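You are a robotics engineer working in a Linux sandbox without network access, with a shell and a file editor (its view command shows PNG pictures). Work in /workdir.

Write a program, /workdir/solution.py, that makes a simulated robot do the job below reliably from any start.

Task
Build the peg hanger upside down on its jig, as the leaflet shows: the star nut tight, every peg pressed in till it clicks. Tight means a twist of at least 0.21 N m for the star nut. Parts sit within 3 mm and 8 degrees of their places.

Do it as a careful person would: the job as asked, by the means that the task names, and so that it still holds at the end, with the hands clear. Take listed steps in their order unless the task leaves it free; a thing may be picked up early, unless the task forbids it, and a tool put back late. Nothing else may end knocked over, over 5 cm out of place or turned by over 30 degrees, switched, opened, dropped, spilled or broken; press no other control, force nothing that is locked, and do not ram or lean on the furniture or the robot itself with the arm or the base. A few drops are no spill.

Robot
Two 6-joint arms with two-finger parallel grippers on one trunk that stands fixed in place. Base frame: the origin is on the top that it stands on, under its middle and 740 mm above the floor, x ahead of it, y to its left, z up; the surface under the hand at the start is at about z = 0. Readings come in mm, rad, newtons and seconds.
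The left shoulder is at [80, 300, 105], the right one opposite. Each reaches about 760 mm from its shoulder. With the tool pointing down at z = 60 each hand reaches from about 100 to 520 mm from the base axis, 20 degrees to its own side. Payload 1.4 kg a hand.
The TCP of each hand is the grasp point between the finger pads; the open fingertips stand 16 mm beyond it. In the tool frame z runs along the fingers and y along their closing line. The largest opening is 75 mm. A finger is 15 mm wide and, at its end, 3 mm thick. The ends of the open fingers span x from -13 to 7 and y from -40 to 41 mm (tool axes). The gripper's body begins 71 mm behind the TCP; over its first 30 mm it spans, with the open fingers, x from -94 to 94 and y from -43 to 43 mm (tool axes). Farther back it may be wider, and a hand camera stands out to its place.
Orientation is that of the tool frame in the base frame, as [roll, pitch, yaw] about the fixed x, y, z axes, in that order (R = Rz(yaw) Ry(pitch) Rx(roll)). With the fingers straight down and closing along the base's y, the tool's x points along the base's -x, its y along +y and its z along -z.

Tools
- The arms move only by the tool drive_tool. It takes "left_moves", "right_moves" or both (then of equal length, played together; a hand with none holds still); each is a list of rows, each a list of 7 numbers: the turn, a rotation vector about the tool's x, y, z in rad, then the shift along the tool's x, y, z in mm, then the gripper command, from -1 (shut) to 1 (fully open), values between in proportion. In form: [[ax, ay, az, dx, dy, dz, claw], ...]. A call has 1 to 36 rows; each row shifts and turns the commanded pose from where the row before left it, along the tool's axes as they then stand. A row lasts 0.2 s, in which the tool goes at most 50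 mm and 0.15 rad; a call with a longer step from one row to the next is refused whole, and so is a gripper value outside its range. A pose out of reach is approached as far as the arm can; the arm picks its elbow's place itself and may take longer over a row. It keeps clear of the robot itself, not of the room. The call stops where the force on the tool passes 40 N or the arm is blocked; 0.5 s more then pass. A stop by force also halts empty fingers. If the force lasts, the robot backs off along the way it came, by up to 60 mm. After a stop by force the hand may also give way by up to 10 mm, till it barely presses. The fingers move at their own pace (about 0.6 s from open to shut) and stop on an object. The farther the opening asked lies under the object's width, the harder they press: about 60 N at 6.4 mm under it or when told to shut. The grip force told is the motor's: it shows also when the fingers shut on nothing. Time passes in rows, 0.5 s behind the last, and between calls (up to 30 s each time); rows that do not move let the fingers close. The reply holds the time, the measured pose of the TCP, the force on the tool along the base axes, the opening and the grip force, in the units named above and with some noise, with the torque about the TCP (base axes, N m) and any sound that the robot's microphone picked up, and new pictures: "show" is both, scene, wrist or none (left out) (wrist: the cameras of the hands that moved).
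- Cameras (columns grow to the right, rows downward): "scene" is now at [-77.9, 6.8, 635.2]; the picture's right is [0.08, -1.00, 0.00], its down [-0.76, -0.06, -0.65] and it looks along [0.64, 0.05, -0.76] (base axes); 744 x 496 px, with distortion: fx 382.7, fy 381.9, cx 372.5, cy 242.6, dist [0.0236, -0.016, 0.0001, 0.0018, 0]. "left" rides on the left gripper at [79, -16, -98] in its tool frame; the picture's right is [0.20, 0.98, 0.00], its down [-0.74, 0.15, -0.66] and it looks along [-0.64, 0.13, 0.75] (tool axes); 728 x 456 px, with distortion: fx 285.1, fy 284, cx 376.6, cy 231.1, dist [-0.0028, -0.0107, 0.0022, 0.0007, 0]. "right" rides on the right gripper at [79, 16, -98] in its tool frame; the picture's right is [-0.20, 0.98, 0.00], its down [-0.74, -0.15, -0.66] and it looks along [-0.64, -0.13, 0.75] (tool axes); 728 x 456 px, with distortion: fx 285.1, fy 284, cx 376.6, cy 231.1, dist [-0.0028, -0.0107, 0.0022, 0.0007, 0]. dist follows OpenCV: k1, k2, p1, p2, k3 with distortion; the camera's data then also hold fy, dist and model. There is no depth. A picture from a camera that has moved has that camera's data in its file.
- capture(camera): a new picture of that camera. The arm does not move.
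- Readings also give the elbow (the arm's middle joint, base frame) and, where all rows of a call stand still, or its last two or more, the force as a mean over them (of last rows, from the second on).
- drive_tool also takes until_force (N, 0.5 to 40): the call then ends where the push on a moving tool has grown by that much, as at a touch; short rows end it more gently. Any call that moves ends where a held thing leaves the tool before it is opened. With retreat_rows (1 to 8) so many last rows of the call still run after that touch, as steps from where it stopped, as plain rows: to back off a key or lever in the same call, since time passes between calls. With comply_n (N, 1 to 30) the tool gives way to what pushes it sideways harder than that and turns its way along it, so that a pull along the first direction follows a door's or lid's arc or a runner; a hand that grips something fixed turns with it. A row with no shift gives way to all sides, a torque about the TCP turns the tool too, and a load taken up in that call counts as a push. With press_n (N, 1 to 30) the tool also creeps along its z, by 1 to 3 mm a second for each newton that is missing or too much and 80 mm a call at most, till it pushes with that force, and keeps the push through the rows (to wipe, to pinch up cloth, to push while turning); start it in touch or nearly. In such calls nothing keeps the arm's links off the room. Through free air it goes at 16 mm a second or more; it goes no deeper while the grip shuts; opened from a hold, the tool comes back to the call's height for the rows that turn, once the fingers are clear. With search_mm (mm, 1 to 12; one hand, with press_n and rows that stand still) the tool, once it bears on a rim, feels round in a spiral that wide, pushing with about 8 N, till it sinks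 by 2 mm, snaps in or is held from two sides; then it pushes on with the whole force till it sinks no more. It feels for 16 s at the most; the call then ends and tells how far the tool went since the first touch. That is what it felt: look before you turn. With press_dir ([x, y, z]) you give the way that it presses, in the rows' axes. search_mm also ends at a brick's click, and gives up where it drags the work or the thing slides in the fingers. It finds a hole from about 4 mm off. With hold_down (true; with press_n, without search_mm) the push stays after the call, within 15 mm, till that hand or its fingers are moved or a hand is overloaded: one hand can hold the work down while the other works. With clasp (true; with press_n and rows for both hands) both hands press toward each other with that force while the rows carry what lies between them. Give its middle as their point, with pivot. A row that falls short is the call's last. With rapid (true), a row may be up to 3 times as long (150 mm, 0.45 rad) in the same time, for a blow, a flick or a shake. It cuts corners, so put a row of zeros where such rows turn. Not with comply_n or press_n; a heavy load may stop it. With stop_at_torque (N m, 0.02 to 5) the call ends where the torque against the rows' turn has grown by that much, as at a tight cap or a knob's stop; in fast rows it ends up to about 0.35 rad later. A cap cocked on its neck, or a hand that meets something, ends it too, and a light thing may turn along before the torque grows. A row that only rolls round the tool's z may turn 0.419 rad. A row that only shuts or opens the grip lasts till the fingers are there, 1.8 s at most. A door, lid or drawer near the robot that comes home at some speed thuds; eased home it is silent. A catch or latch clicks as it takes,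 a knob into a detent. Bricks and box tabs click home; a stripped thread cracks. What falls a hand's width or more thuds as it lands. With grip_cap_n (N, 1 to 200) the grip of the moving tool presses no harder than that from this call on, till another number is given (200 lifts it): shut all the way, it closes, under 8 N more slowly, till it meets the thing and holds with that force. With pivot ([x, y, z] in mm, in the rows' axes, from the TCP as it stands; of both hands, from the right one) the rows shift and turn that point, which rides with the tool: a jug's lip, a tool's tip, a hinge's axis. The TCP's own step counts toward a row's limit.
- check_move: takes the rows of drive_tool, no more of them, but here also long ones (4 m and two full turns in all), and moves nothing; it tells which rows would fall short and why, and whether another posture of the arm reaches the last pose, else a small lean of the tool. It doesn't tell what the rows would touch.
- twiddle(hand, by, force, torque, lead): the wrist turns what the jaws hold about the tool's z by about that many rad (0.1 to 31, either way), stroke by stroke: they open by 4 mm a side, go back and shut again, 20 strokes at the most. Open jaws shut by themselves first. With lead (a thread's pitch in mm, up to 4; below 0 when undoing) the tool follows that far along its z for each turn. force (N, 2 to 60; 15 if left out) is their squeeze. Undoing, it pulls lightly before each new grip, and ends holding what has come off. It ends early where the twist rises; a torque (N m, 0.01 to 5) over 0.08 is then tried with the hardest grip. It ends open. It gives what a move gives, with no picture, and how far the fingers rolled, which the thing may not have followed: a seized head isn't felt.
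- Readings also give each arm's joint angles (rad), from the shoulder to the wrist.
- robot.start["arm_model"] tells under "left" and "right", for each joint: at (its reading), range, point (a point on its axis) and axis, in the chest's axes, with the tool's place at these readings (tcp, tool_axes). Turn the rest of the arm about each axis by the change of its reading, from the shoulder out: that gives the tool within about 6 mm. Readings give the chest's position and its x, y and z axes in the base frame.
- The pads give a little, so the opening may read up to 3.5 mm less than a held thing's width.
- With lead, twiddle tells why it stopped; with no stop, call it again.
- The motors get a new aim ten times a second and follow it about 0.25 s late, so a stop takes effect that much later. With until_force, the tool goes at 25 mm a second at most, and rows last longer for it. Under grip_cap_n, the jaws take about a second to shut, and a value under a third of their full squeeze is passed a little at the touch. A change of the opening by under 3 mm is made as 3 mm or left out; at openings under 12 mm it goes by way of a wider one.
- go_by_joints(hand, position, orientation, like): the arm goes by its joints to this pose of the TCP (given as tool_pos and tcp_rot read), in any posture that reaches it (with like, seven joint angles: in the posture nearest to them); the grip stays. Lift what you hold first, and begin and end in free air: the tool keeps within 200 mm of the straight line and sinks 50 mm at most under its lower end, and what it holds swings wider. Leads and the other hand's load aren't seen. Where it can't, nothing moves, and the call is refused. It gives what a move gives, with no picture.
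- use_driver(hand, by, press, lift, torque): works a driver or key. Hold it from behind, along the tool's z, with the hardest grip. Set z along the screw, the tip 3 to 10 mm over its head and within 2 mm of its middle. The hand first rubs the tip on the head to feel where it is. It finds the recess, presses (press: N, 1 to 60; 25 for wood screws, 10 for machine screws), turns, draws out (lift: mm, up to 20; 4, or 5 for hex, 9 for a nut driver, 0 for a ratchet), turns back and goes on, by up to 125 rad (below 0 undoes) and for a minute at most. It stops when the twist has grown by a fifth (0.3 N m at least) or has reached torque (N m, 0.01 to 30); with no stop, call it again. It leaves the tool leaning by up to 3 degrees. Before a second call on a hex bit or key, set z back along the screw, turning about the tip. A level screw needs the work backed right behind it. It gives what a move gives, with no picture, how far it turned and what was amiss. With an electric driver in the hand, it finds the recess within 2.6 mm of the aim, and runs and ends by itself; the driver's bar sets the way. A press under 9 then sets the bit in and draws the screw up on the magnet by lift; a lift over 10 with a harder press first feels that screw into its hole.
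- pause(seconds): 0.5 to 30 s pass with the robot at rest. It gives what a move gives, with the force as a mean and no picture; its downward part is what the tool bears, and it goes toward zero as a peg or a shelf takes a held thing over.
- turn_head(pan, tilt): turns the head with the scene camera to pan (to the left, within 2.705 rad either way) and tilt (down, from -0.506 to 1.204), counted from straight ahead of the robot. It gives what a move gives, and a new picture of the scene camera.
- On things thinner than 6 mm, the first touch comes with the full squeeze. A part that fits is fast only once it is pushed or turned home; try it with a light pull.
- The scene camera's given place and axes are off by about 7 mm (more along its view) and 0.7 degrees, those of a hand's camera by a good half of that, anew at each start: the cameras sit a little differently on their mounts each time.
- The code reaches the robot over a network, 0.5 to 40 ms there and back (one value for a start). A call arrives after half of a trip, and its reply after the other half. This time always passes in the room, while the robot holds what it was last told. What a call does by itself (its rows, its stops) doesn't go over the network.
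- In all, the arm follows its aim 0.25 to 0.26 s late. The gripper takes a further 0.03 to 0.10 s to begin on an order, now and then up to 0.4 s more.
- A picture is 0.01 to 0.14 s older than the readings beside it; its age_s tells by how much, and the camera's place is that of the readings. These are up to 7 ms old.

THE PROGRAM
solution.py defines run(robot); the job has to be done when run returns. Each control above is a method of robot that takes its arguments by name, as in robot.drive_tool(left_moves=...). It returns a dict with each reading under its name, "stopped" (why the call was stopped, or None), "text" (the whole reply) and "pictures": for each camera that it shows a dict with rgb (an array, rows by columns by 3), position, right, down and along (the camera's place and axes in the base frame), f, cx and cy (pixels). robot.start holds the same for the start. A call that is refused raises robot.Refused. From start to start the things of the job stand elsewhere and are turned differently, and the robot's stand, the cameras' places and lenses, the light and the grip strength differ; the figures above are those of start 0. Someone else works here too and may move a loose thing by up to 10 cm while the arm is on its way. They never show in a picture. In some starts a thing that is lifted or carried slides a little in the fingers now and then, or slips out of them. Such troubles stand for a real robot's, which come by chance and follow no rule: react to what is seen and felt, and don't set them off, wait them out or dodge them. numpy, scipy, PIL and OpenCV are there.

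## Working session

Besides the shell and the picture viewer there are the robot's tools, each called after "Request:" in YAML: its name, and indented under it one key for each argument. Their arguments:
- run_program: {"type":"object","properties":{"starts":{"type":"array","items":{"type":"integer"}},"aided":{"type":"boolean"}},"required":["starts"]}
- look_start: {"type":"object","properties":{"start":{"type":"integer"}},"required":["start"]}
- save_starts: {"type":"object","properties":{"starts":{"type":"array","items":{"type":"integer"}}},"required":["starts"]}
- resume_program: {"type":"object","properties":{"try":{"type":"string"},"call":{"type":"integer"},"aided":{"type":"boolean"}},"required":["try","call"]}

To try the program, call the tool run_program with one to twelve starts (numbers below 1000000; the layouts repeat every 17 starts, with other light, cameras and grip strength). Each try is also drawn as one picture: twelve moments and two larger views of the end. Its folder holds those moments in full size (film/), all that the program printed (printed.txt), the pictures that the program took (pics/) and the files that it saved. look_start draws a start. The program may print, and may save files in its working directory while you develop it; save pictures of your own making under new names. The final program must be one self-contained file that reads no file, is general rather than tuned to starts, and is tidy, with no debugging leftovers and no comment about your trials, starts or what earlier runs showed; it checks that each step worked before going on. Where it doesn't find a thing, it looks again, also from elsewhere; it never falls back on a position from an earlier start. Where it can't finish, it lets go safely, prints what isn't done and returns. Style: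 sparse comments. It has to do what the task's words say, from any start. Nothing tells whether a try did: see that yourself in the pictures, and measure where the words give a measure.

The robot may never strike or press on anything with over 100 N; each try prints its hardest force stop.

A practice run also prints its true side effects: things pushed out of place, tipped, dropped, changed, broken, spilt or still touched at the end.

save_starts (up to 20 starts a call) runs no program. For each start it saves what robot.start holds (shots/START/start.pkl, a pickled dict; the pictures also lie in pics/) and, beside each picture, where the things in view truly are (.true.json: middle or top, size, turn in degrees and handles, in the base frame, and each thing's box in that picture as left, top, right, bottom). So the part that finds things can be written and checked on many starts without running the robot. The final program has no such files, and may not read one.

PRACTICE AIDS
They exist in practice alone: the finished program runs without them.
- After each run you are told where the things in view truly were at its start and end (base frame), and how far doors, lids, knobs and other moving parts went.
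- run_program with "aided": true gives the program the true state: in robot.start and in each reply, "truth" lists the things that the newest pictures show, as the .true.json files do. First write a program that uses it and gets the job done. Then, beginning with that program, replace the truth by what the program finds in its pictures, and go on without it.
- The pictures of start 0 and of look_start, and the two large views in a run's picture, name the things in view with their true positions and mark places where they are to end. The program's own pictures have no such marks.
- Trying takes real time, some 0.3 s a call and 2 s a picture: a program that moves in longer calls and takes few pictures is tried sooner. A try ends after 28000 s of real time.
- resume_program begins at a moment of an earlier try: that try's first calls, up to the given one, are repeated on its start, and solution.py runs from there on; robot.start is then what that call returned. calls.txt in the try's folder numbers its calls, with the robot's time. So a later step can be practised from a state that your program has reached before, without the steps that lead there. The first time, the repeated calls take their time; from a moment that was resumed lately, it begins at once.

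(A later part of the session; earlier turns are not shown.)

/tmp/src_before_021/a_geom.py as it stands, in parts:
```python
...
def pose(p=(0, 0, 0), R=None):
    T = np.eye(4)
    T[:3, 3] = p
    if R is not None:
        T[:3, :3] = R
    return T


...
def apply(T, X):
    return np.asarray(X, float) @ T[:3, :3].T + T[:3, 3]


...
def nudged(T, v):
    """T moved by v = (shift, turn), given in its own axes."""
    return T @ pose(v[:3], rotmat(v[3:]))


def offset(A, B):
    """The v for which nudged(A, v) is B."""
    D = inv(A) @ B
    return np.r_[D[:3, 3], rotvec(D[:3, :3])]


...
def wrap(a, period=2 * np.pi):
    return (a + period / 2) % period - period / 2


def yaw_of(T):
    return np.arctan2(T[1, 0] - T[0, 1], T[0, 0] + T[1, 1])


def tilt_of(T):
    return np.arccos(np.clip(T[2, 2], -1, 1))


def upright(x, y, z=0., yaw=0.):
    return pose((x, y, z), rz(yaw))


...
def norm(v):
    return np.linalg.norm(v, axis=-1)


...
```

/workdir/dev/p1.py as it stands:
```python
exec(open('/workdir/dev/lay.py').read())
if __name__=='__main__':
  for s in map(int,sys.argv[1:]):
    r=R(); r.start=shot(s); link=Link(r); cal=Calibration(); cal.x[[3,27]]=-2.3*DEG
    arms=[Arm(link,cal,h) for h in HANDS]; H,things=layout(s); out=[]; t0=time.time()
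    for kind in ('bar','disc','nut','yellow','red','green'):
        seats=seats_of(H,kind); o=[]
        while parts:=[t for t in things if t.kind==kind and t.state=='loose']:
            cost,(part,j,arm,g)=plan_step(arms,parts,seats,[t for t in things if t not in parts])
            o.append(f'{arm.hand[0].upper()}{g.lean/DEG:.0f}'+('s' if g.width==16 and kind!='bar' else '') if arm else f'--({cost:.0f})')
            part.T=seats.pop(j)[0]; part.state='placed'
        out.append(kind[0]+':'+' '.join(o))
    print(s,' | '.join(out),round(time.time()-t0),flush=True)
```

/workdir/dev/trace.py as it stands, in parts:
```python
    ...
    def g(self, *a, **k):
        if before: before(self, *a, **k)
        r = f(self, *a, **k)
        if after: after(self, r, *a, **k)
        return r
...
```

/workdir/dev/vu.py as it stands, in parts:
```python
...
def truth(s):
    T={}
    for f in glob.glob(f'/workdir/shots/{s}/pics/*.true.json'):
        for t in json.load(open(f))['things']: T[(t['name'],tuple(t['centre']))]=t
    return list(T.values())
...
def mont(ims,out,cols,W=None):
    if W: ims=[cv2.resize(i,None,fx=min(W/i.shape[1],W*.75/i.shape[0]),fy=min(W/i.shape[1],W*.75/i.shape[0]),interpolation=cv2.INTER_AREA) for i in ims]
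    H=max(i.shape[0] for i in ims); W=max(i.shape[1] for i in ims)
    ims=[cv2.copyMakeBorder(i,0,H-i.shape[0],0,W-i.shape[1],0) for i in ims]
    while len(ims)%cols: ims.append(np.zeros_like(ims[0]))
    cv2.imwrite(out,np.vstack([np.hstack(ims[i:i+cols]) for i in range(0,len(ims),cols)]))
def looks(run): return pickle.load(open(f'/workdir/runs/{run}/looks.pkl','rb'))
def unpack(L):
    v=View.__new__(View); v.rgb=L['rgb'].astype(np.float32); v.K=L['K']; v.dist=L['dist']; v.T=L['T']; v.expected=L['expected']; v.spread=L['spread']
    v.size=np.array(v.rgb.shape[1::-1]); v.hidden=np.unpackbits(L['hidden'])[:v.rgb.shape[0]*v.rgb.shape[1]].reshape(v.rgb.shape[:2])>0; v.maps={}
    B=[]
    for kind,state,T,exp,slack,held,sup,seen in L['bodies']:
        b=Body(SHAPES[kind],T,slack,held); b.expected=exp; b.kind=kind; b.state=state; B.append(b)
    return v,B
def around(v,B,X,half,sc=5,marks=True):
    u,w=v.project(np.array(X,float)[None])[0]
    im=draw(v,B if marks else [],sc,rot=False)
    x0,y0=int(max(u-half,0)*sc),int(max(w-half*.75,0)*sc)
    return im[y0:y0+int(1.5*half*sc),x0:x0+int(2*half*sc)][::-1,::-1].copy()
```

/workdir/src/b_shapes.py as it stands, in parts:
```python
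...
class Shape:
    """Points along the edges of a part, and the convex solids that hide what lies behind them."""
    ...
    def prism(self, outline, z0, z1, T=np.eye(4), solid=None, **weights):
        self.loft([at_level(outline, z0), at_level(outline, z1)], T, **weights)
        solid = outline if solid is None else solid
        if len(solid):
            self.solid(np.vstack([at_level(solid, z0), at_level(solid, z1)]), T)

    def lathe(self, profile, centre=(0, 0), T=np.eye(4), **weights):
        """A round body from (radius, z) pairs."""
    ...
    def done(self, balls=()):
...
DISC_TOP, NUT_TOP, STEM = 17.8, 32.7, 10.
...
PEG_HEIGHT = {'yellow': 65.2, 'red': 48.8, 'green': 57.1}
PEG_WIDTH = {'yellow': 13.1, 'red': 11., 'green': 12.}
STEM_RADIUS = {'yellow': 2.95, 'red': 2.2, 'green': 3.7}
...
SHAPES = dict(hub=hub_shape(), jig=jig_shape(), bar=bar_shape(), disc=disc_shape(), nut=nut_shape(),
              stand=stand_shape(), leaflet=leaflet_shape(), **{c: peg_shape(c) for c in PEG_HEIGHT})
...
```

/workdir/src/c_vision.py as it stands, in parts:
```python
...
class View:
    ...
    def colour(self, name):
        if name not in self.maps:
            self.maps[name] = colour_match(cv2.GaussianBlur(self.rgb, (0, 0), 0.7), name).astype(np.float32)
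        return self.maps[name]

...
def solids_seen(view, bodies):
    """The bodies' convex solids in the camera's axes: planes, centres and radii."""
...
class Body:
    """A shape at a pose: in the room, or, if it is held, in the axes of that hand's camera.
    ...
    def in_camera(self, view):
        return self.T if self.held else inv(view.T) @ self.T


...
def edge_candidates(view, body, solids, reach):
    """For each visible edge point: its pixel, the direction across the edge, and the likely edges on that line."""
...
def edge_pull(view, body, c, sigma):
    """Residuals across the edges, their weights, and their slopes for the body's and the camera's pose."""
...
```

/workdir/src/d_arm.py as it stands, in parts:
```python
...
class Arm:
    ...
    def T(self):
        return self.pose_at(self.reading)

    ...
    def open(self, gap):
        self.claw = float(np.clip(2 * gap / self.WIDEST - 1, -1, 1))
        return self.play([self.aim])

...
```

```bash
cd /workdir && cat > /tmp/sz.py <<'E'
exec(open('/workdir/dev/vu.py').read())
for s in (0,1,3,5):
    seen=set()
    for t in truth(s):
        k=(t['name'],tuple(t.get('size',())))
        if 'hanger' in t['name'] or 'peg' in t['name']:
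            print(s,{k:v for k,v in t.items() if k not in ('box',)})
    if s==1: break
E
python /tmp/sz.py | cut -c1-250; for r in runs/0[12]*/trace.txt; do awk '/PICK/{p=$3" "$4" "$0} /\. shut/{if(p){ n=split(p,a," "); w=""; for(i=1;i<=n;i++) if(a[i]=="w") w=a[i+1]; sub(/\[.*/,"",a[2]); print a[2], w, $4, $5; p=""}}' $r; done | sort | awk '{k=$1" "$2; v[k]=v[k]" "$3} END{for(k in v) print k, v[k]}' | sort
```

```text
0 {'name': 'hanger arm', 'centre': [262.0, 235.0, 9.0], 'size': [146.0, 16.0, 18.0], 'yaw': 8.0, 'tilt': 0, 'foot_top_z': [0.0, 18.0]}
0 {'name': 'hanger arm', 'centre': [332.0, 318.0, 9.0], 'size': [146.0, 16.0, 18.0], 'yaw': 25.0, 'tilt': 0, 'foot_top_z': [0.0, 18.0]}
0 {'name': 'hanger arm', 'centre': [323.0, 397.0, 9.0], 'size': [146.0, 16.0, 18.0], 'yaw': -178.0, 'tilt': 0, 'foot_top_z': [0.0, 18.0]}
0 {'name': 'hanger arm', 'centre': [254.0, 465.0, 9.0], 'size': [146.0, 16.0, 18.0], 'yaw': -10.0, 'tilt': 0, 'foot_top_z': [0.0, 18.0]}
0 {'name': 'large yellow peg', 'centre': [167.0, -239.0, 43.0], 'size': [15.0, 18.0, 75.0], 'yaw': -92.0, 'tilt': 0, 'foot_top_z': [5.0, 80.0]}
0 {'name': 'small red peg', 'centre': [169.0, -187.0, 34.0], 'size': [15.0, 18.0, 59.0], 'yaw': -92.0, 'tilt': 0, 'foot_top_z': [5.0, 64.0]}
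0 {'name': 'large yellow peg', 'centre': [221.0, -189.0, 43.0], 'size': [15.0, 18.0, 75.0], 'yaw': -92.0, 'tilt': 0, 'foot_top_z': [5.0, 80.0]}
0 {'name': 'small red peg', 'centre': [165.0, -290.0, 34.0], 'size': [15.0, 18.0, 59.0], 'yaw': -92.0, 'tilt': 0, 'foot_top_z': [5.0, 64.0]}
0 {'name': 'large yellow peg', 'centre': [273.0, -191.0, 43.0], 'size': [15.0, 18.0, 75.0], 'yaw': -92.0, 'tilt': 0, 'foot_top_z': [5.0, 80.0]}
0 {'name': 'small red peg', 'centre': [219.0, -241.0, 34.0], 'size': [15.0, 18.0, 59.0], 'yaw': -92.0, 'tilt': 0, 'foot_top_z': [5.0, 64.0]}
0 {'name': 'large yellow peg', 'centre': [269.0, -295.0, 43.0], 'size': [15.0, 18.0, 75.0], 'yaw': -92.0, 'tilt': 0, 'foot_top_z': [5.0, 80.0]}
0 {'name': 'small red peg', 'centre': [271.0, -243.0, 34.0], 'size': [15.0, 18.0, 59.0], 'yaw': -92.0, 'tilt': 0, 'foot_top_z': [5.0, 64.0]}
0 {'name': 'green peg', 'centre': [217.0, -293.0, 39.0], 'size': [15.0, 18.0, 67.0], 'yaw': -92.0, 'tilt': 0, 'foot_top_z': [5.0, 72.0]}
0 {'name': 'peg stand', 'centre': [219.0, -241.0, 8.0], 'size': [156.0, 156.0, 15.0], 'yaw': -92.0, 'tilt': 0, 'foot_top_z': [0.0, 15.0]}
1 {'name': 'hanger arm', 'centre': [280.0, 257.0, 9.0], 'size': [146.0, 16.0, 18.0], 'yaw': -30.0, 'tilt': 0, 'foot_top_z': [0.0, 18.0]}
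1 {'name': 'hanger arm', 'centre': [345.0, 337.0, 9.0], 'size': [146.0, 16.0, 18.0], 'yaw': 10.0, 'tilt': 0, 'foot_top_z': [0.0, 18.0]}
1 {'name': 'hanger arm', 'centre': [333.0, 390.0, 9.0], 'size': [146.0, 16.0, 18.0], 'yaw': 175.0, 'tilt': 0, 'foot_top_z': [0.0, 18.0]}
1 {'name': 'hanger arm', 'centre': [392.0, 463.0, 9.0], 'size': [146.0, 16.0, 18.0], 'yaw': -14.0, 'tilt': 0, 'foot_top_z': [0.0, 18.0]}
1 {'name': 'large yellow peg', 'centre': [229.0, -221.0, 43.0], 'size': [15.0, 18.0, 75.0], 'yaw': -102.0, 'tilt': 0, 'foot_top_z': [5.0, 80.0]}
1 {'name': 'small red peg', 'centre': [240.0, -170.0, 34.0], 'size': [15.0, 18.0, 59.0], 'yaw': -102.0, 'tilt': 0, 'foot_top_z': [5.0, 64.0]}
1 {'name': 'large yellow peg', 'centre': [290.0, -181.0, 43.0], 'size': [15.0, 18.0, 75.0], 'yaw': -102.0, 'tilt': 0, 'foot_top_z': [5.0, 80.0]}
1 {'name': 'small red peg', 'centre': [218.0, -272.0, 34.0], 'size': [15.0, 18.0, 59.0], 'yaw': -102.0, 'tilt': 0, 'foot_top_z': [5.0, 64.0]}
1 {'name': 'large yellow peg', 'centre': [341.0, -192.0, 43.0], 'size': [15.0, 18.0, 75.0], 'yaw': -102.0, 'tilt': 0, 'foot_top_z': [5.0, 80.0]}
1 {'name': 'small red peg', 'centre': [280.0, -232.0, 34.0], 'size': [15.0, 18.0, 59.0], 'yaw': -102.0, 'tilt': 0, 'foot_top_z': [5.0, 64.0]}
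1 {'name': 'large yellow peg', 'centre': [320.0, -293.0, 43.0], 'size': [15.0, 18.0, 75.0], 'yaw': -102.0, 'tilt': 0, 'foot_top_z': [5.0, 80.0]}
1 {'name': 'small red peg', 'centre': [331.0, -243.0, 34.0], 'size': [15.0, 18.0, 59.0], 'yaw': -102.0, 'tilt': 0, 'foot_top_z': [5.0, 64.0]}
1 {'name': 'green peg', 'centre': [269.0, -283.0, 39.0], 'size': [15.0, 18.0, 67.0], 'yaw': -102.0, 'tilt': 0, 'foot_top_z': [5.0, 72.0]}
1 {'name': 'peg stand', 'centre': [280.0, -232.0, 8.0], 'size': [156.0, 156.0, 15.0], 'yaw': -102.0, 'tilt': 0, 'foot_top_z': [0.0, 15.0]}
bar 16  15.0 15.0 15.0 15.0 15.1 15.1 15.1 15.1
disc 26  23.4 24.5
green 12.0  13.4
green 16  15.8
nut 33  32.3 32.4
red 11.0  11.2 11.2 11.2 11.2 11.2 11.2
red 16  15.8 16.6
yellow 13.1  13.0 13.1 13.3 13.4 13.4
yellow 16  15.5 15.7 15.8
```

```bash
cd /workdir && awk -F'[][]' '$2>=1200 && $2<=1262' runs/022_start3/trace.txt | cut -c1-230
```

```text
[1201]    PRESS True height 0.5
[1203] PICK right green[333, -582, 18]98 lean 20 w 12.0 at [ 0.0  3.0 28.1] heading -90 real 1618
[1206] look#138 r cam [ 1.0 -1.0  1.3 -0.1  0.1  0.5] ji:0.76/17 st:0.81/54 re:0.74/47 gr:0.76/78 ba:0.74/35
[1208] look#139 r cam [ 0.4 -0.7  1.0 -0.1  0.1  0.2] ji:0.77/26 st:0.82/62 re:0.75/54 gr:0.68/108 ba:0.77/44
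[1210]       track miss [ 1.9 -1.0 -3.8  0.4  0.4 -0.1] lead [-2.8  3.1 -1.3] F [ 1.3 -2.2  1.0]
[1211]       track miss [ 1.4 -0.7 -2.5  0.3  0.2  0.2] lead [-3.8  3.9  0.8] F [ 1.2 -1.7  0.7]
[1212]       track miss [ 1.3 -0.6 -0.2  0.1 -0.0  0.2] lead [-3.9  4.1  2.1] F [ 2.0 -2.4  0.6]
[1213]       track miss [ 1.2 -0.6 -0.1  0.1 -0.0  0.2] lead [-3.9  4.1  2.1] F [ 1.6 -2.1  0.7]
[1214]       track miss [ 1.0 -0.3 -1.4 -0.1  0.1 -0.2] lead [-3.9  4.1  1.9] F [ 1.6 -2.8  0.8]
[1215]       track miss [ 1.1 -0.2 -1.5 -0.1  0.1 -0.2] lead [-3.9  4.1  2.9] F [-0.4  0.6 -0.7]
[1216]       track miss [ 1.1 -0.8  0.6  0.0 -0.2  0.1] lead [-3.9  4.1  3.9] F [ 0.1  0.7 -1.2]
[1217]       track miss [ 1.5 -0.5  0.7  0.1 -0.1  0.1] lead [-3.9  4.1  3.2] F [-1.2  2.5 -0.8]
[1218]       track miss [ 1.5 -0.5  0.7  0.0 -0.2  0.2] lead [-3.9  4.1  2.4] F [-1.1  1.5 -0.2]
[1218]    settle False miss [ 1.5 -0.5  0.7] lag [  2.2 -31.7  37.8 -11.2 -12.9  -6.4]
[1219]    . shut 13.4 55.4
[1222] look#140 r cam [ 0.3 -0.4  0.8 -0.0  0.1  0.1] ji:0.76/29 st:0.82/60 re:0.60/73 ba:0.72/49 gr*:0.62/66
[1222]       hold moved (tool axes) [ 1.6 -0.6 -0.1] [-0.5 -3.9 -1.3] part at [-242.7 -244.7   61.8] [-3.7 -4.0 63.8]
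[1224] look#141 r cam [-0.5  0.1 -0.1  0.0  0.0 -0.3] hu:0.67/22 ji:0.63/102 ye:0.80/86 ye:0.82/108 ye:0.83/108 re:0.55/15 re:0.82/72 re:0.81/76 ba:0.74/125 ba:0.76/93 ba:0.75/34 di:0.77/75 nu:0.72/182 gr*:0.60/74
[1224]       hold moved (tool axes) [-0.0  0.2 -0.3] [-0.2 -0.1 -0.3] part at [ -1.7 -13.3 202.7] [-5.0 -0.8 90.5]
[1226]       track miss [ 3.0 -2.3 -0.9  0.4  0.1  0.3] lead [-2.2  4.0 -0.7] F [ 2.4 -0.9  1.2]
[1227]       track miss [ 1.8 -2.4  1.3  0.1 -0.1 -0.0] lead [-3.9  4.0 -0.3] F [5.5 0.1 5.4]
[1228]       track miss [ 1.5 -2.2  3.7 -0.1 -0.6  0.1] lead [-3.9  4.0 -1.1] F [-0.5 -0.8  5.0]
[1229] look#142 r cam [-0.2  0.2 -0.9 -0.0 -0.3 -0.1] hu:0.67/36 ji:0.79/107 ye:0.85/30 ye:0.83/142 ye:0.81/146 re:0.79/88 re:0.84/82 ba:0.76/131 ba:0.77/144 ba:0.54/14 di:0.79/122 nu:0.74/200 gr*:0.71/68
[1229]       hold moved (tool axes) [-0.1 -0.1  0.1] [ 0.4 -0.3  0.2] part at [ -1.2  -3.6 177.5] [-1.3  0.3 90.4]
[1230]       track miss [-1.4 -0.5  5.8  0.2 -1.0 -0.0] lead [-4.0  4.0 -3.3] F [-1.8  1.2  3.4]
[1231]       track miss [-1.1 -0.5  8.6  0.3 -0.6 -0.0] lead [-3.2  4.0 -3.3] F [-2.0  0.5  6.2]
[1232]       track miss [-1.0 -0.5 10.9  0.3 -0.6 -0.0] lead [-3.0  4.0 -3.2] F [-0.1  0.4 10.9]
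[1233]       track miss [-1.5 -0.7 13.5  0.4 -1.1 -0.1] lead [-3.0  4.0 -3.1] F [-0.2  1.3 11.8]
[1233]    . dab off [-0.83, -0.47, 7.86] F [-0.2  1.3 11.8]
[1234] look#143 r cam [ 0.7  0.2  0.1 -0.1  0.2 -0.0] hu:0.66/34 ji:0.80/105 ye:0.77/33 ye:0.81/142 ye:0.80/146 re:0.78/88 re:0.78/88 ba:0.75/133 ba:0.78/144 ba:0.53/14 di:0.80/116 nu:0.75/200 gr*:0.74/66
[1234]       hold moved (tool axes) [-0.1 -0.1  0.1] [ 0.4 -0.1  0.3] part at [ -1.2  -3.9 177.2] [-1.6 -0.4 89.7]
[1234]    . rim off [4.62, -1.79, 5.36]
[1235]       track miss [ 4.3 -1.0  3.2  0.2 -0.4 -0.2] lead [-2.2  4.0 -4.9] F [0.7 0.3 3.5]
[1236]       track miss [ 4.3 -1.3  3.4 -0.1 -0.5 -0.0] lead [-4.0  4.0 -4.9] F [4.7 1.6 8.0]
[1237]       track miss [ 4.2 -0.7  3.3 -0.1 -0.5  0.1] lead [-4.0  4.0 -4.9] F [-0.2  0.0  2.5]
[1238]       track miss [ 4.2 -0.7  3.3 -0.1 -0.5  0.1] lead [-4.0  4.0 -4.9] F [-1.0 -0.4  4.0]
[1239]       track miss [ 4.3 -1.3  3.3  0.0 -0.5 -0.1] lead [-4.0  4.0 -4.9] F [1.7 0.0 5.6]
[1239]    settle False miss [ 4.6 -1.3  3.2] lag [ 28.0   1.3  29.7   5.9 -10.5 -23.9]
[1240] look#144 r cam [-0.2 -0.1 -0.0  0.0 -0.0 -0.1] hu:0.64/40 ji:0.80/107 ye:0.88/24 ye:0.82/140 ye:0.81/144 re:0.81/82 re:0.81/80 ba:0.76/133 ba:0.78/142 ba:0.53/14 di:0.78/122 nu:0.75/199 gr*:0.68/67
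[1240]       hold moved (tool axes) [ 0.0 -0.0 -0.0] [-0.0  0.0 -0.0] part at [  1.7  -4.5 174.6] [-0.6  0.1 89.7]
[1241]       track miss [ 4.2 -1.6  3.1 -0.0 -0.8  0.1] lead [-4.0  4.0 -4.9] F [1.8 0.6 6.1]
[1242]       track miss [ 4.3 -1.6  3.0 -0.0 -0.6  0.1] lead [-4.0  4.0 -4.9] F [0.4 0.0 5.1]
[1243]       track miss [ 4.2 -1.7  3.1 -0.0 -0.6  0.1] lead [-4.0  4.0 -4.9] F [0.5 1.7 4.4]
[1244]       track miss [ 4.2 -1.7  3.1 -0.0 -0.6  0.1] lead [-4.0  4.0 -4.8] F [-0.8 -0.5  2.9]
[1244]    settle False miss [ 4.6 -1.7  3.1] lag [ 26.4   3.0  27.3   7.2  -6.8 -27.8]
[1245]       track miss [ 4.3 -1.5  6.0 -0.0 -0.8  0.1] lead [-4.0  4.0 -4.7] F [-0.1  0.0  5.8]
[1246]       track miss [ 4.0 -1.6  8.5  0.0 -1.1  0.1] lead [-4.0  4.0 -4.5] F [ 1.1 -0.5  8.1]
[1247]       track miss [ 3.6 -1.6 10.9  0.1 -1.5  0.0] lead [-4.0  4.0 -4.4] F [0.6 0.5 8.8]
[1247]    . dab off [4.48, -1.51, 5.31] F [0.6 0.5 8.8]
[1248]       track miss [ 4.0 -1.5  3.0  0.0 -0.9  0.0] lead [-4.0  4.0 -4.8] F [-2.4  0.3  1.4]
[1249]       track miss [ 4.0 -1.6  3.1  0.0 -0.9  0.0] lead [-4.0  4.0 -4.8] F [-1.2  0.5  2.9]
[1250]       track miss [ 4.2 -1.7  3.2  0.0 -0.7 -0.0] lead [-4.0  4.0 -4.8] F [-1.1  0.4  3.2]
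[1251]       track miss [ 4.2 -1.7  3.2  0.0 -0.7 -0.0] lead [-4.0  4.0 -4.8] F [-2.2  0.1  3.7]
[1252]       track miss [ 4.2 -1.7  3.2  0.0 -0.7 -0.0] lead [-4.0  4.0 -4.8] F [-2.0  0.0  2.8]
[1252]    settle False miss [ 4.7 -1.6  3.2] lag [ 26.1   4.3  26.2   8.7  -5.8 -25.7]
[1253] look#145 r cam [-0.1 -0.0  0.1  0.0 -0.0 -0.1] hu:0.69/37 ji:0.80/107 ye:0.85/23 ye:0.81/140 ye:0.81/146 re:0.79/88 re:0.82/80 ba:0.75/133 ba:0.78/141 ba:0.59/11 di:0.79/122 nu:0.76/199 gr*:0.70/67
[1253]       hold moved (tool axes) [ 0.0 -0.0 -0.0] [-0.0 -0.0 -0.0] part at [  1.6  -4.5 174.6] [-0.8  0.0 89.9]
[1254]       track miss [ 4.2 -1.8  3.1 -0.0 -0.7 -0.1] lead [-4.0  4.0 -4.8] F [-0.4  0.5  3.3]
[1255]       track miss [ 4.2 -1.8  3.1 -0.0 -0.7 -0.1] lead [-4.0  4.0 -4.8] F [-0.4 -0.7  3.4]
[1256]       track miss [ 4.2 -1.8  3.1 -0.0 -0.7 -0.1] lead [-4.0  4.0 -4.8] F [-0.1  0.0  2.8]
[1257]       track miss [ 4.2 -1.8  3.1 -0.0 -0.7 -0.1] lead [-4.0  4.0 -4.8] F [-0.7  0.8  3.6]
[1257]    settle False miss [ 4.7 -1.8  3.0] lag [ 23.8   4.3  25.9   9.5  -0.1 -19.0]
[1258]       track miss [ 4.3 -1.8  6.0 -0.0 -0.7 -0.1] lead [-4.0  4.0 -4.6] F [0.4 0.4 5.0]
[1259]       track miss [ 4.1 -2.0  8.3  0.5 -0.9  0.4] lead [-4.0  4.0 -4.5] F [1.0 0.9 8.4]
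[1260]       track miss [ 3.8 -2.1 10.8  0.6 -1.4  0.4] lead [-4.0  4.0 -4.3] F [-0.4  0.0  8.9]
[1260]    . dab off [4.61, -1.74, 5.21] F [-0.4  0.0  8.9]
[1261]       track miss [ 3.0 -1.6  3.0  0.4 -0.7  0.4] lead [-4.0  4.0 -4.8] F [-1.1 -0.7  2.8]
[1262]       track miss [ 3.1 -1.3  3.0  0.3 -0.5  0.2] lead [-4.0  4.0 -4.9] F [2.1 0.6 6.9]
```

```bash
cd /workdir && cat dev/bundle.py dev/p3.py | head -90; cat > /tmp/g.py <<'E'
exec(open('/workdir/dev/vu.py').read())
L=looks('022_start3'); ims=[]
for i in (138,139,140,141,143):
    v,B=unpack(L[i]); g=[b for b in B if b.kind=='green'][0]
    C=g.in_camera(v); X=apply(v.T@C,[0,0,22])
    ims.append(around(v,B,X,62,5)); 
L=looks('022_start1')
k=[i for i,l in enumerate(L) if any(b[0]=='green' and b[5] for b in l['bodies'])]
print(k)
for i in (k[0]-1,k[0],k[2]):
    v,B=unpack(L[i]); g=[b for b in B if b.kind=='green'][0]
    C=g.in_camera(v); X=apply(v.T@C,[0,0,22])
    ims.append(around(v,B,X,62,5)); 
mont(ims,'/tmp/g.png',3)
E
python /tmp/g.py
```

```text
exec(open('/workdir/dev/vu.py').read())
def bundle(D,keys,builders,items,its=8,reaches=(6,5,4,3,3,3,3,3,3,3,3,3),covf=cam_cov,free=None,verbose=True):
    # items: list of (view, [(name,T or key into free,held)], T0) ; free: dict key->[T,slack]
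    free=free or {}; fk=list(free); T00={k:free[k][0].copy() for k in fk}
    for it in range(its):
        S={n:f(D) for n,f in builders.items()}
        dP={n:{} for n in S}
        for k in keys:
            for n,f in builders.items():
                for eps in (1e-4,-1e-4):
                    s2=f({**D,k:D[k]+eps})
                    if len(s2.points)==len(S[n].points): break
                d=(s2.points-S[n].points)/eps
                if np.abs(d).max()>1e-6: dP[n][k]=d
        nk=len(keys); nf=6*len(fk); N=nk+nf+6*len(items); H=np.zeros((N,N)); g=np.zeros(N); stats={}
        reach=reaches[it]; sig=max(.6,reach*.3)
        for vi,(v,objs,T0) in enumerate(items):
            B=[Body(S[n],free[T][0] if isinstance(T,str) else T,held=held) for n,T,held in objs]
            s=slice(nk+nf+6*vi,nk+nf+6*vi+6)
            Pi=np.linalg.inv(covf(v)); H[s,s]+=Pi; g[s]-=Pi@offset(T0,v.T)
            for b,(n,T,held) in zip(B,objs):
                c=edge_candidates(v,b,B,reach)
                if c is None: continue
                res,w,own,cam=edge_pull(v,b,c,sig)
                J=np.zeros((len(w),N))
                if not held: J[:,s]=cam
                if isinstance(T,str): k=nk+6*fk.index(T); J[:,k:k+6]=own
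                for k,d in dP[n].items(): J[:,keys.index(k)]=np.sum(own[:,:3]*d[c['idx']],1)
                stats.setdefault(n,[]).append((w.mean(),np.sqrt(np.sum(w*res**2)/w.sum())))
                w=w*c['weight']; H+=J.T@(J*w[:,None]); g+=J.T@(w*res)
        for i,k in enumerate(fk):
            s=slice(nk+6*i,nk+6*i+6); Pi=np.diag(np.array(free[k][1])**-2.); H[s,s]+=Pi; g[s]-=Pi@offset(T00[k],free[k][0])
        for i,k in enumerate(keys): H[i,i]+=(1/.03**2 if k[:2] in('f1','f2','f3') else 1/1.**2)
        x=np.linalg.solve(H,g)
        for i,k in enumerate(keys): D[k]+=x[i]
        for i,k in enumerate(fk): free[k][0]=nudged(free[k][0],x[nk+6*i:nk+6*i+6])
        for vi,(v,_,_) in enumerate(items): v.T=nudged(v.T,x[nk+nf+6*vi:nk+nf+6*vi+6])
    print({n:np.mean(s,0).round(2).tolist() for n,s in stats.items()})
    print({k:round(float(D[k]),2) for k in keys})
    return {n:f(D) for n,f in builders.items()}
def getD():
    try: return {**D0,**json.load(open('/workdir/dev/D.json'))}
    except FileNotFoundError: return dict(D0)
def putD(D): json.dump({k:float(v) for k,v in D.items()},open('/workdir/dev/D.json','w'))
def hand_of(kw): return 'left' if 'left_moves' in kw else 'right'
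exec(open('/workdir/dev/p1.py').read().split("if __name__")[0])
def setup(s):
    r=R(); r.start=shot(s); link=Link(r); cal=Calibration(); cal.x[[3,27]]=-2.3*DEG
    return [Arm(link,cal,h) for h in HANDS],*layout(s)
def plot(s,size=420):
    arms,H,things=setup(s); im=np.full((size,size,3),255,np.uint8); sc=size/1300
    P=lambda X:np.c_[size/2-X[:,1]*sc,size-(X[:,0]+150)*sc].astype(np.int32)
    for t in things:
        for T,(a,b,c,r) in t.shape.blocks:
            cv2.polylines(im,[P(apply(t.T@T,at_level(rounded(-a,a,-b,b,min(r,a,b)),c)))],True,dict(yellow=(0,180,220),red=(0,0,255),green=(0,160,0),disc=(160,160,0)).get(t.kind,(0,0,0)))
        if t.kind=='bar': cv2.circle(im,tuple(map(int,P(t.T[None,:3,3])[0])),3,(255,0,0),-1)
    for b in BASE.values():
        for r in (58,600): cv2.circle(im,tuple(map(int,P(b[None])[0])),int(r*sc),(180,180,180))
    cv2.putText(im,str(s),(5,20),0,.7,(0,0,0),2); return im
if __name__=='__main__':
  mont([plot(s,330) for s in range(17)],'/tmp/o.png',6)
  for s,kind,at in ((3,'bar',(257,-111)),(15,'bar',(329,310)),(16,'bar',(634,493)),(16,'yellow',(302,52))):
    arms,H,things=setup(s); p=min([t for t in things if t.kind==kind],key=lambda t:norm(t.T[:2,3]-at))
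    others=[t for t in things if t.kind!=kind and (kind=='bar' or t.kind not in ('bar','disc','nut'))]; ob=Obstacles(others); res=[]
    G=GRASPS[kind] if kind!='bar' else [Grasp((x,0,lowest_grip(l)),h,l,16) for x in (0,15,36,48,80,100,125) for h in (0,np.pi) for l in np.arange(-40,51,5)*DEG]
    for arm in arms:
        for g in G:
            w=approach(arm,p.T@g.T,g,kind,6 if kind=='bar' else 14,ob)
            if w: res.append((round(w[1].min(),1),(others+[Thing('hub',H)])[w[1].argmin()].kind,arm.hand[0],g.T[:3,3].round().tolist(),round(yaw_of(pose(R=g.T[:3,:3]@FLIP))/DEG),round(g.lean/DEG)))
    print(s,kind,yaw_of(p.T)/DEG); [print('   ',r) for r in sorted(res,reverse=True)[:9]]
[138, 139, 140, 141, 142, 143, 144, 145, 146, 147, 148, 149, 150, 151, 152, 153, 154, 155, 156, 157, 158, 159, 160, 161, 162]
```

View /tmp/g.png

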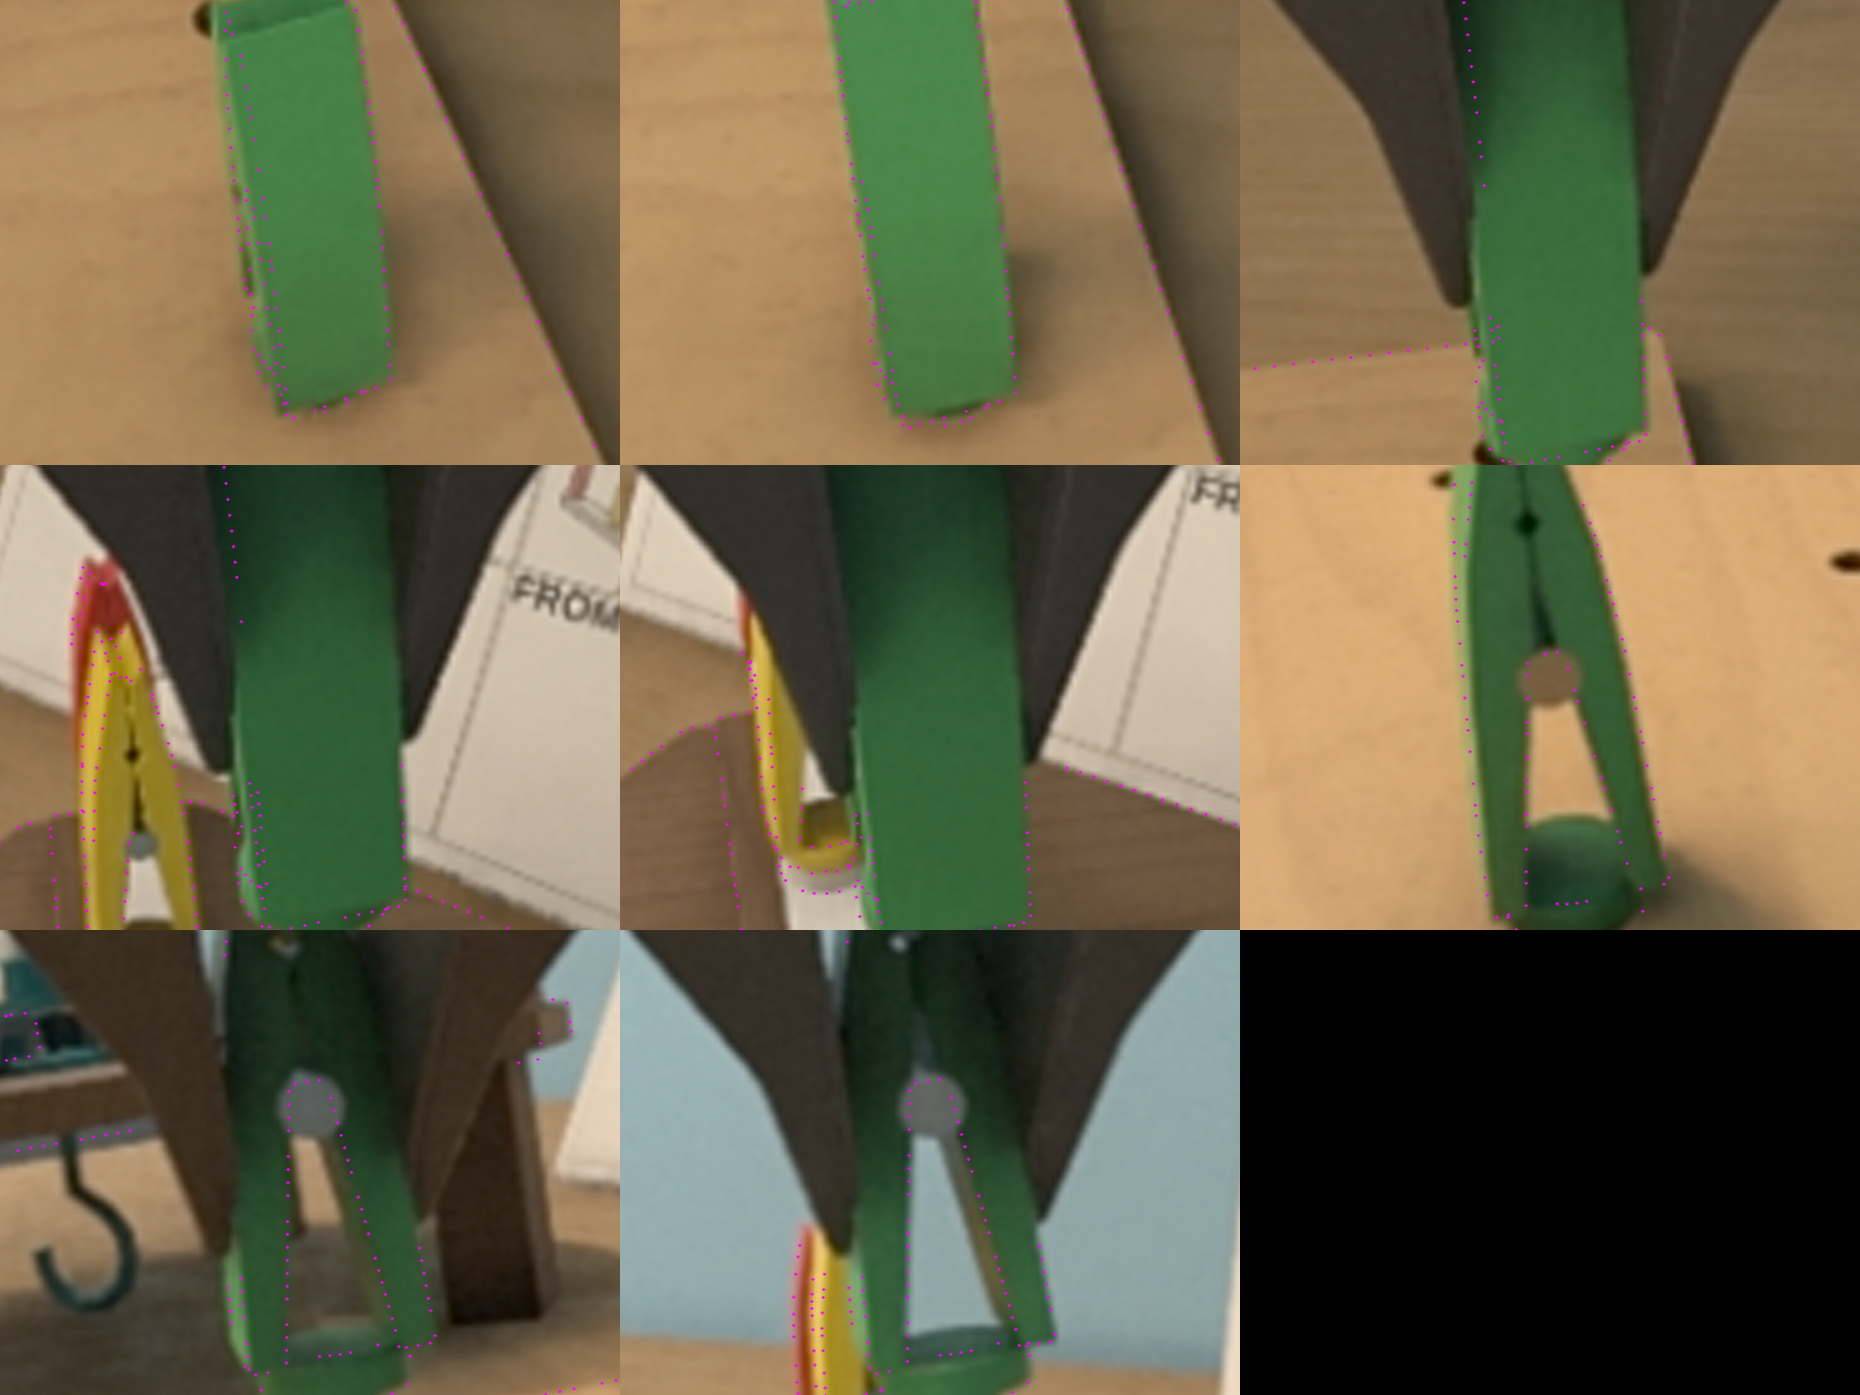

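```bash
cd /workdir && cat > dev/pegfit.py <<'E'
exec(open('/workdir/dev/vu.py').read())
def peg(colour,D):
    g=lambda k:D[colour[0]+k]
    s,height,half,r=Shape(colour,1.2),g('h'),g('w')/2,g('r')
    z0=g('z0')
    side=[(y,z0+k*(height-z0)) for y,k in ((g('y0'),0),(g('y1'),.48),(g('y2'),.69),(g('y3'),1))]
    other=[(-y,z) for y,z in side[::-1]]
    crotch=z0+g('c')/100*(height-z0)
    outline=side+[(0,height-2.7)]+other+[(-g('i0'),z0),(-g('i1'),crotch),(g('i1'),crotch),(g('i0'),z0)]
    solid=side[:3]+[(2.4,height-2.7),(-2.4,height-2.7)]+other[1:]
    s.prism(np.array(outline),-half,half,pose(R=np.roll(np.eye(3),1,0)),np.array(solid))
    s.lathe([(g('fr'),0),(g('fr'),g('fh'))],foot=.5)
    s.lathe([(r-.7,-STEM),(r,.8-STEM),(r,0)],top=0,weight=2)
    return s.done()
D={}
for c in PEG_HEIGHT:
    D.update({c[0]+k:v for k,v in dict(h=PEG_HEIGHT[c],w=PEG_WIDTH[c],r=STEM_RADIUS[c],z0=4.1,y0=8.85,y1=7.55,y2=6.3,y3=2.4,c=49,i0=5.4,i1=1.7,fr=7.3,fh=5).items()})
D['gw']=13.1
keys=[k for k in D if k[1:]!='r']
items=[]; free={}
for run in sys.argv[1:]:
    L=looks(run)
    first=next(i for i,l in enumerate(L) if any(b[5] and b[0] in PEG_HEIGHT for b in l['bodies']))
    for i,l in enumerate(L[:175]):
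        v,B=unpack(l)
        if sum(b.kind in PEG_HEIGHT and b.state=='loose' and norm(b.in_camera(v)[:3,3])<260 for b in B)<1 or any(b.held for b in B): continue
        objs=[]
        for b in B:
            if b.kind in PEG_HEIGHT and b.state=='loose':
                T=upright(*b.T[:2,3],15,yaw_of(b.T))
                key=next((k for k in free if k[0]==run and k[1]==b.kind and norm(free[k][0][:2,3]-T[:2,3])<8 and abs(wrap(yaw_of(free[k][0])-yaw_of(T),np.pi))<.1),None)
                if key is None: key=(run,b.kind,len(free)); free[key]=[T,[3,3,.05,.003,.003,.1]]
                objs.append((b.kind,key))
            elif b.kind=='stand':
                T=upright(*b.T[:2,3],0,yaw_of(b.T))
                key=next((k for k in free if k[0]==run and k[1]==b.kind and norm(free[k][0][:2,3]-T[:2,3])<8),None)
                if key is None: key=(run,b.kind,len(free)); free[key]=[T,[3,3,.05,.001,.001,.1]]
                objs.append((b.kind,key))
        items.append((v,objs,v.T.copy()))
print(len(items),len(free))
fk=list(free); T00={k:free[k][0].copy() for k in fk}
for reach in (8,6,5,4,3,3,3,3):
    S={c:peg(c,D) for c in PEG_HEIGHT}; S['stand']=SHAPES['stand']; dP={n:{} for n in S}
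    for k in keys:
        n=next(c for c in PEG_HEIGHT if c[0]==k[0])
        for eps in (1e-4,-1e-4):
            s2=peg(n,{**D,k:D[k]+eps})
            if len(s2.points)==len(S[n].points): break
        dP[n][k]=(s2.points-S[n].points)/eps
    nk=len(keys); nf=6*len(fk); N=nk+nf+6*len(items); H=np.zeros((N,N)); g=np.zeros(N); stats={}; sig=max(.6,reach*.3)
    for vi,(v,objs,T0) in enumerate(items):
        B=[Body(S[n],free[k][0]) for n,k in objs]; solids=solids_seen(v,B)
        s=slice(nk+nf+6*vi,nk+nf+6*vi+6); Pi=np.diag(np.array([2,2,2,.01,.01,.01])**-2.); H[s,s]+=Pi; g[s]-=Pi@offset(T0,v.T)
        for b,(n,key) in zip(B,objs):
            c=edge_candidates(v,b,solids,reach)
            if c is None: continue
            res,w,own,cam=edge_pull(v,b,c,sig)
            J=np.zeros((len(w),N)); J[:,s]=cam; k=nk+6*fk.index(key); J[:,k:k+6]=own
            for k,d in dP[n].items(): J[:,keys.index(k)]=np.sum(own[:,:3]*d[c['idx']],1)
            stats.setdefault(n,[]).append((w.mean(),np.sqrt(np.sum(w*res**2)/max(w.sum(),1e-9))))
            w=w*c['weight']; H+=J.T@(J*w[:,None]); g+=J.T@(w*res)
    for i,k in enumerate(fk):
        s=slice(nk+6*i,nk+6*i+6); Pi=np.diag(np.array(free[k][1])**-2.); H[s,s]+=Pi; g[s]-=Pi@offset(T00[k],free[k][0])
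    for i,k in enumerate(keys): H[i,i]+=1
    x=np.linalg.solve(H,g)
    for i,k in enumerate(keys): D[k]+=x[i]
    for i,k in enumerate(fk): free[k][0]=nudged(free[k][0],x[nk+6*i:nk+6*i+6])
    for vi,(v,_,_) in enumerate(items): v.T=nudged(v.T,x[nk+nf+6*vi:nk+nf+6*vi+6])
    print({n:np.mean(s,0).round(2).tolist() for n,s in stats.items()})
for c in 'yrg': print(c,{k[1:]:round(float(D[k]),2) for k in D if k[0]==c})
E
time python dev/pegfit.py 022_start1 022_start3
```

```text
50 39
{'stand': [0.72, 1.35], 'yellow': [0.74, 1.51], 'red': [0.72, 1.79], 'green': [0.68, 1.69]}
{'stand': [0.7, 1.03], 'yellow': [0.74, 1.04], 'red': [0.74, 1.2], 'green': [0.69, 1.24]}
{'stand': [0.69, 0.86], 'yellow': [0.74, 0.86], 'red': [0.75, 0.91], 'green': [0.69, 1.04]}
{'stand': [0.67, 0.76], 'yellow': [0.72, 0.73], 'red': [0.73, 0.76], 'green': [0.66, 0.88]}
{'stand': [0.63, 0.64], 'yellow': [0.69, 0.62], 'red': [0.71, 0.65], 'green': [0.63, 0.74]}
{'stand': [0.65, 0.59], 'yellow': [0.69, 0.61], 'red': [0.72, 0.6], 'green': [0.64, 0.7]}
{'stand': [0.65, 0.55], 'yellow': [0.69, 0.6], 'red': [0.73, 0.57], 'green': [0.65, 0.66]}
{'stand': [0.66, 0.52], 'yellow': [0.7, 0.59], 'red': [0.74, 0.55], 'green': [0.66, 0.64]}
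y {'h': 65.24, 'w': 13.64, 'r': 2.95, 'z0': 4.58, 'y0': 8.64, 'y1': 7.49, 'y2': 6.07, 'y3': 2.15, 'c': 50.65, 'i0': 5.41, 'i1': 1.23, 'fr': 6.73, 'fh': 4.87}
r {'h': 48.75, 'w': 11.66, 'r': 2.2, 'z0': 3.64, 'y0': 8.82, 'y1': 7.55, 'y2': 6.14, 'y3': 2.3, 'c': 50.2, 'i0': 5.42, 'i1': 1.69, 'fr': 7.26, 'fh': 5.05}
g {'h': 58.43, 'w': 12.98, 'r': 3.7, 'z0': 5.14, 'y0': 8.72, 'y1': 7.49, 'y2': 6.08, 'y3': 2.25, 'c': 49.05, 'i0': 5.04, 'i1': 2.01, 'fr': 6.16, 'fh': 5.52}
real	0m8.921s
user	0m14.202s
sys	0m0.909s
```

```bash
cd /workdir && sed -i 's/\[3,3,.05,.003,.003,.1\]/[3,3,.05,.02,.02,.1]/; s/for reach in (8,6,5,4,3,3,3,3):/for reach in (8,8,8,6,6,6,5,5,4,4,4,4,3,3,3,3,3,3,3,3):/' dev/pegfit.py && cat >> dev/pegfit.py <<'E'
print([(k[1][0],round(tilt_of(free[k][0])*57.3,1)) for k in fk])
E
python dev/pegfit.py 022_start1 022_start3 | tail -6; python dev/pegfit.py 022_start1 | tail -5;  python dev/pegfit.py 022_start3 | tail -5; ls runs
```

```text
{'stand': [0.72, 0.42], 'yellow': [0.78, 0.46], 'red': [0.79, 0.49], 'green': [0.75, 0.53]}
{'stand': [0.72, 0.42], 'yellow': [0.78, 0.45], 'red': [0.79, 0.49], 'green': [0.75, 0.52]}
y {'h': 65.47, 'w': 13.72, 'r': 2.95, 'z0': 4.63, 'y0': 8.77, 'y1': 7.46, 'y2': 6.15, 'y3': 2.4, 'c': 51.71, 'i0': 5.39, 'i1': 1.22, 'fr': 6.95, 'fh': 4.59}
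r {'h': 48.56, 'w': 11.74, 'r': 2.2, 'z0': 3.76, 'y0': 8.78, 'y1': 7.51, 'y2': 6.19, 'y3': 2.36, 'c': 50.56, 'i0': 5.5, 'i1': 1.67, 'fr': 7.22, 'fh': 5.63}
g {'h': 57.69, 'w': 13.71, 'r': 3.7, 'z0': 4.15, 'y0': 8.81, 'y1': 7.57, 'y2': 6.33, 'y3': 2.3, 'c': 49.26, 'i0': 5.25, 'i1': 2.02, 'fr': 7.1, 'fh': 5.8}
[('s', np.float64(0.0)), ('y', np.float64(3.6)), ('y', np.float64(0.4)), ('r', np.float64(0.6)), ('y', np.float64(0.3)), ('r', np.float64(0.3)), ('r', np.float64(0.6)), ('y', np.float64(0.5)), ('y', np.float64(0.1)), ('r', np.float64(1.0)), ('g', np.float64(0.2)), ('y', np.float64(1.1)), ('y', np.float64(0.3)), ('r', np.float64(0.2)), ('r', np.float64(0.5)), ('g', np.float64(3.6)), ('r', np.float64(0.8)), ('g', np.float64(0.8)), ('s', np.float64(0.0)), ('s', np.float64(0.2)), ('y', np.float64(1.0)), ('y', np.float64(0.4)), ('y', np.float64(0.5)), ('y', np.float64(0.8)), ('r', np.float64(0.5)), ('r', np.float64(0.5)), ('r', np.float64(0.8)), ('r', np.float64(0.8)), ('g', np.float64(0.9)), ('g', np.float64(1.5)), ('y', np.float64(1.7)), ('r', np.float64(0.6)), ('g', np.float64(2.5)), ('s', np.float64(0.0)), ('g', np.float64(2.7)), ('r', np.float64(0.5)), ('r', np.float64(0.9)), ('g', np.float64(0.7)), ('g', np.float64(0.9))]
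{'stand': [0.72, 0.36], 'yellow': [0.71, 0.51], 'red': [0.81, 0.45], 'green': [0.76, 0.53]}
y {'h': 65.59, 'w': 13.59, 'r': 2.95, 'z0': 4.53, 'y0': 8.82, 'y1': 7.5, 'y2': 6.12, 'y3': 2.43, 'c': 47.76, 'i0': 5.28, 'i1': 1.76, 'fr': 5.11, 'fh': 4.93}
r {'h': 48.8, 'w': 11.76, 'r': 2.2, 'z0': 3.7, 'y0': 8.83, 'y1': 7.59, 'y2': 6.19, 'y3': 2.41, 'c': 50.16, 'i0': 5.52, 'i1': 1.72, 'fr': 7.34, 'fh': 5.55}
g {'h': 57.62, 'w': 13.82, 'r': 3.7, 'z0': 3.66, 'y0': 8.81, 'y1': 7.58, 'y2': 6.38, 'y3': 2.24, 'c': 49.76, 'i0': 5.37, 'i1': 1.98, 'fr': 7.1, 'fh': 5.16}
[('s', np.float64(0.0)), ('y', np.float64(3.1)), ('y', np.float64(0.3)), ('r', np.float64(0.3)), ('y', np.float64(0.1)), ('r', np.float64(0.3)), ('r', np.float64(0.3)), ('y', np.float64(0.3)), ('y', np.float64(0.2)), ('r', np.float64(1.9)), ('g', np.float64(0.4)), ('y', np.float64(0.8)), ('y', np.float64(0.3)), ('r', np.float64(0.3)), ('r', np.float64(0.4)), ('g', np.float64(3.3)), ('r', np.float64(0.5)), ('g', np.float64(0.2)), ('s', np.float64(0.0))]
{'stand': [0.72, 0.5], 'yellow': [0.82, 0.45], 'red': [0.76, 0.52], 'green': [0.76, 0.49]}
y {'h': 65.82, 'w': 13.69, 'r': 2.95, 'z0': 5.11, 'y0': 8.7, 'y1': 7.41, 'y2': 6.19, 'y3': 1.96, 'c': 50.78, 'i0': 5.36, 'i1': 1.27, 'fr': 6.69, 'fh': 5.26}
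r {'h': 48.36, 'w': 11.71, 'r': 2.2, 'z0': 3.68, 'y0': 8.67, 'y1': 7.4, 'y2': 6.17, 'y3': 2.34, 'c': 50.75, 'i0': 5.59, 'i1': 1.54, 'fr': 7.12, 'fh': 5.6}
g {'h': 57.97, 'w': 13.47, 'r': 3.7, 'z0': 4.89, 'y0': 8.71, 'y1': 7.47, 'y2': 6.15, 'y3': 2.3, 'c': 49.07, 'i0': 5.41, 'i1': 1.8, 'fr': 6.68, 'fh': 5.79}
[('s', np.float64(0.2)), ('y', np.float64(1.0)), ('y', np.float64(0.5)), ('y', np.float64(0.6)), ('y', np.float64(0.9)), ('r', np.float64(1.0)), ('r', np.float64(0.6)), ('r', np.float64(1.1)), ('r', np.float64(1.2)), ('g', np.float64(1.0)), ('g', np.float64(1.5)), ('y', np.float64(0.5)), ('r', np.float64(1.0)), ('g', np.float64(2.6)), ('s', np.float64(0.0)), ('g', np.float64(1.2)), ('r', np.float64(0.4)), ('r', np.float64(1.2)), ('g', np.float64(0.5)), ('g', np.float64(1.2))]
002_start16
003_start0
004_start0
005_start0
006_start0
007_start0
008_start0
009_start0
010_start0
011_start0
012_start0
013_start0
014_start0
015_start0
016_start0
017_start0
018_start0
019_start0
020_start0
021_start0
022_start1
022_start3
```

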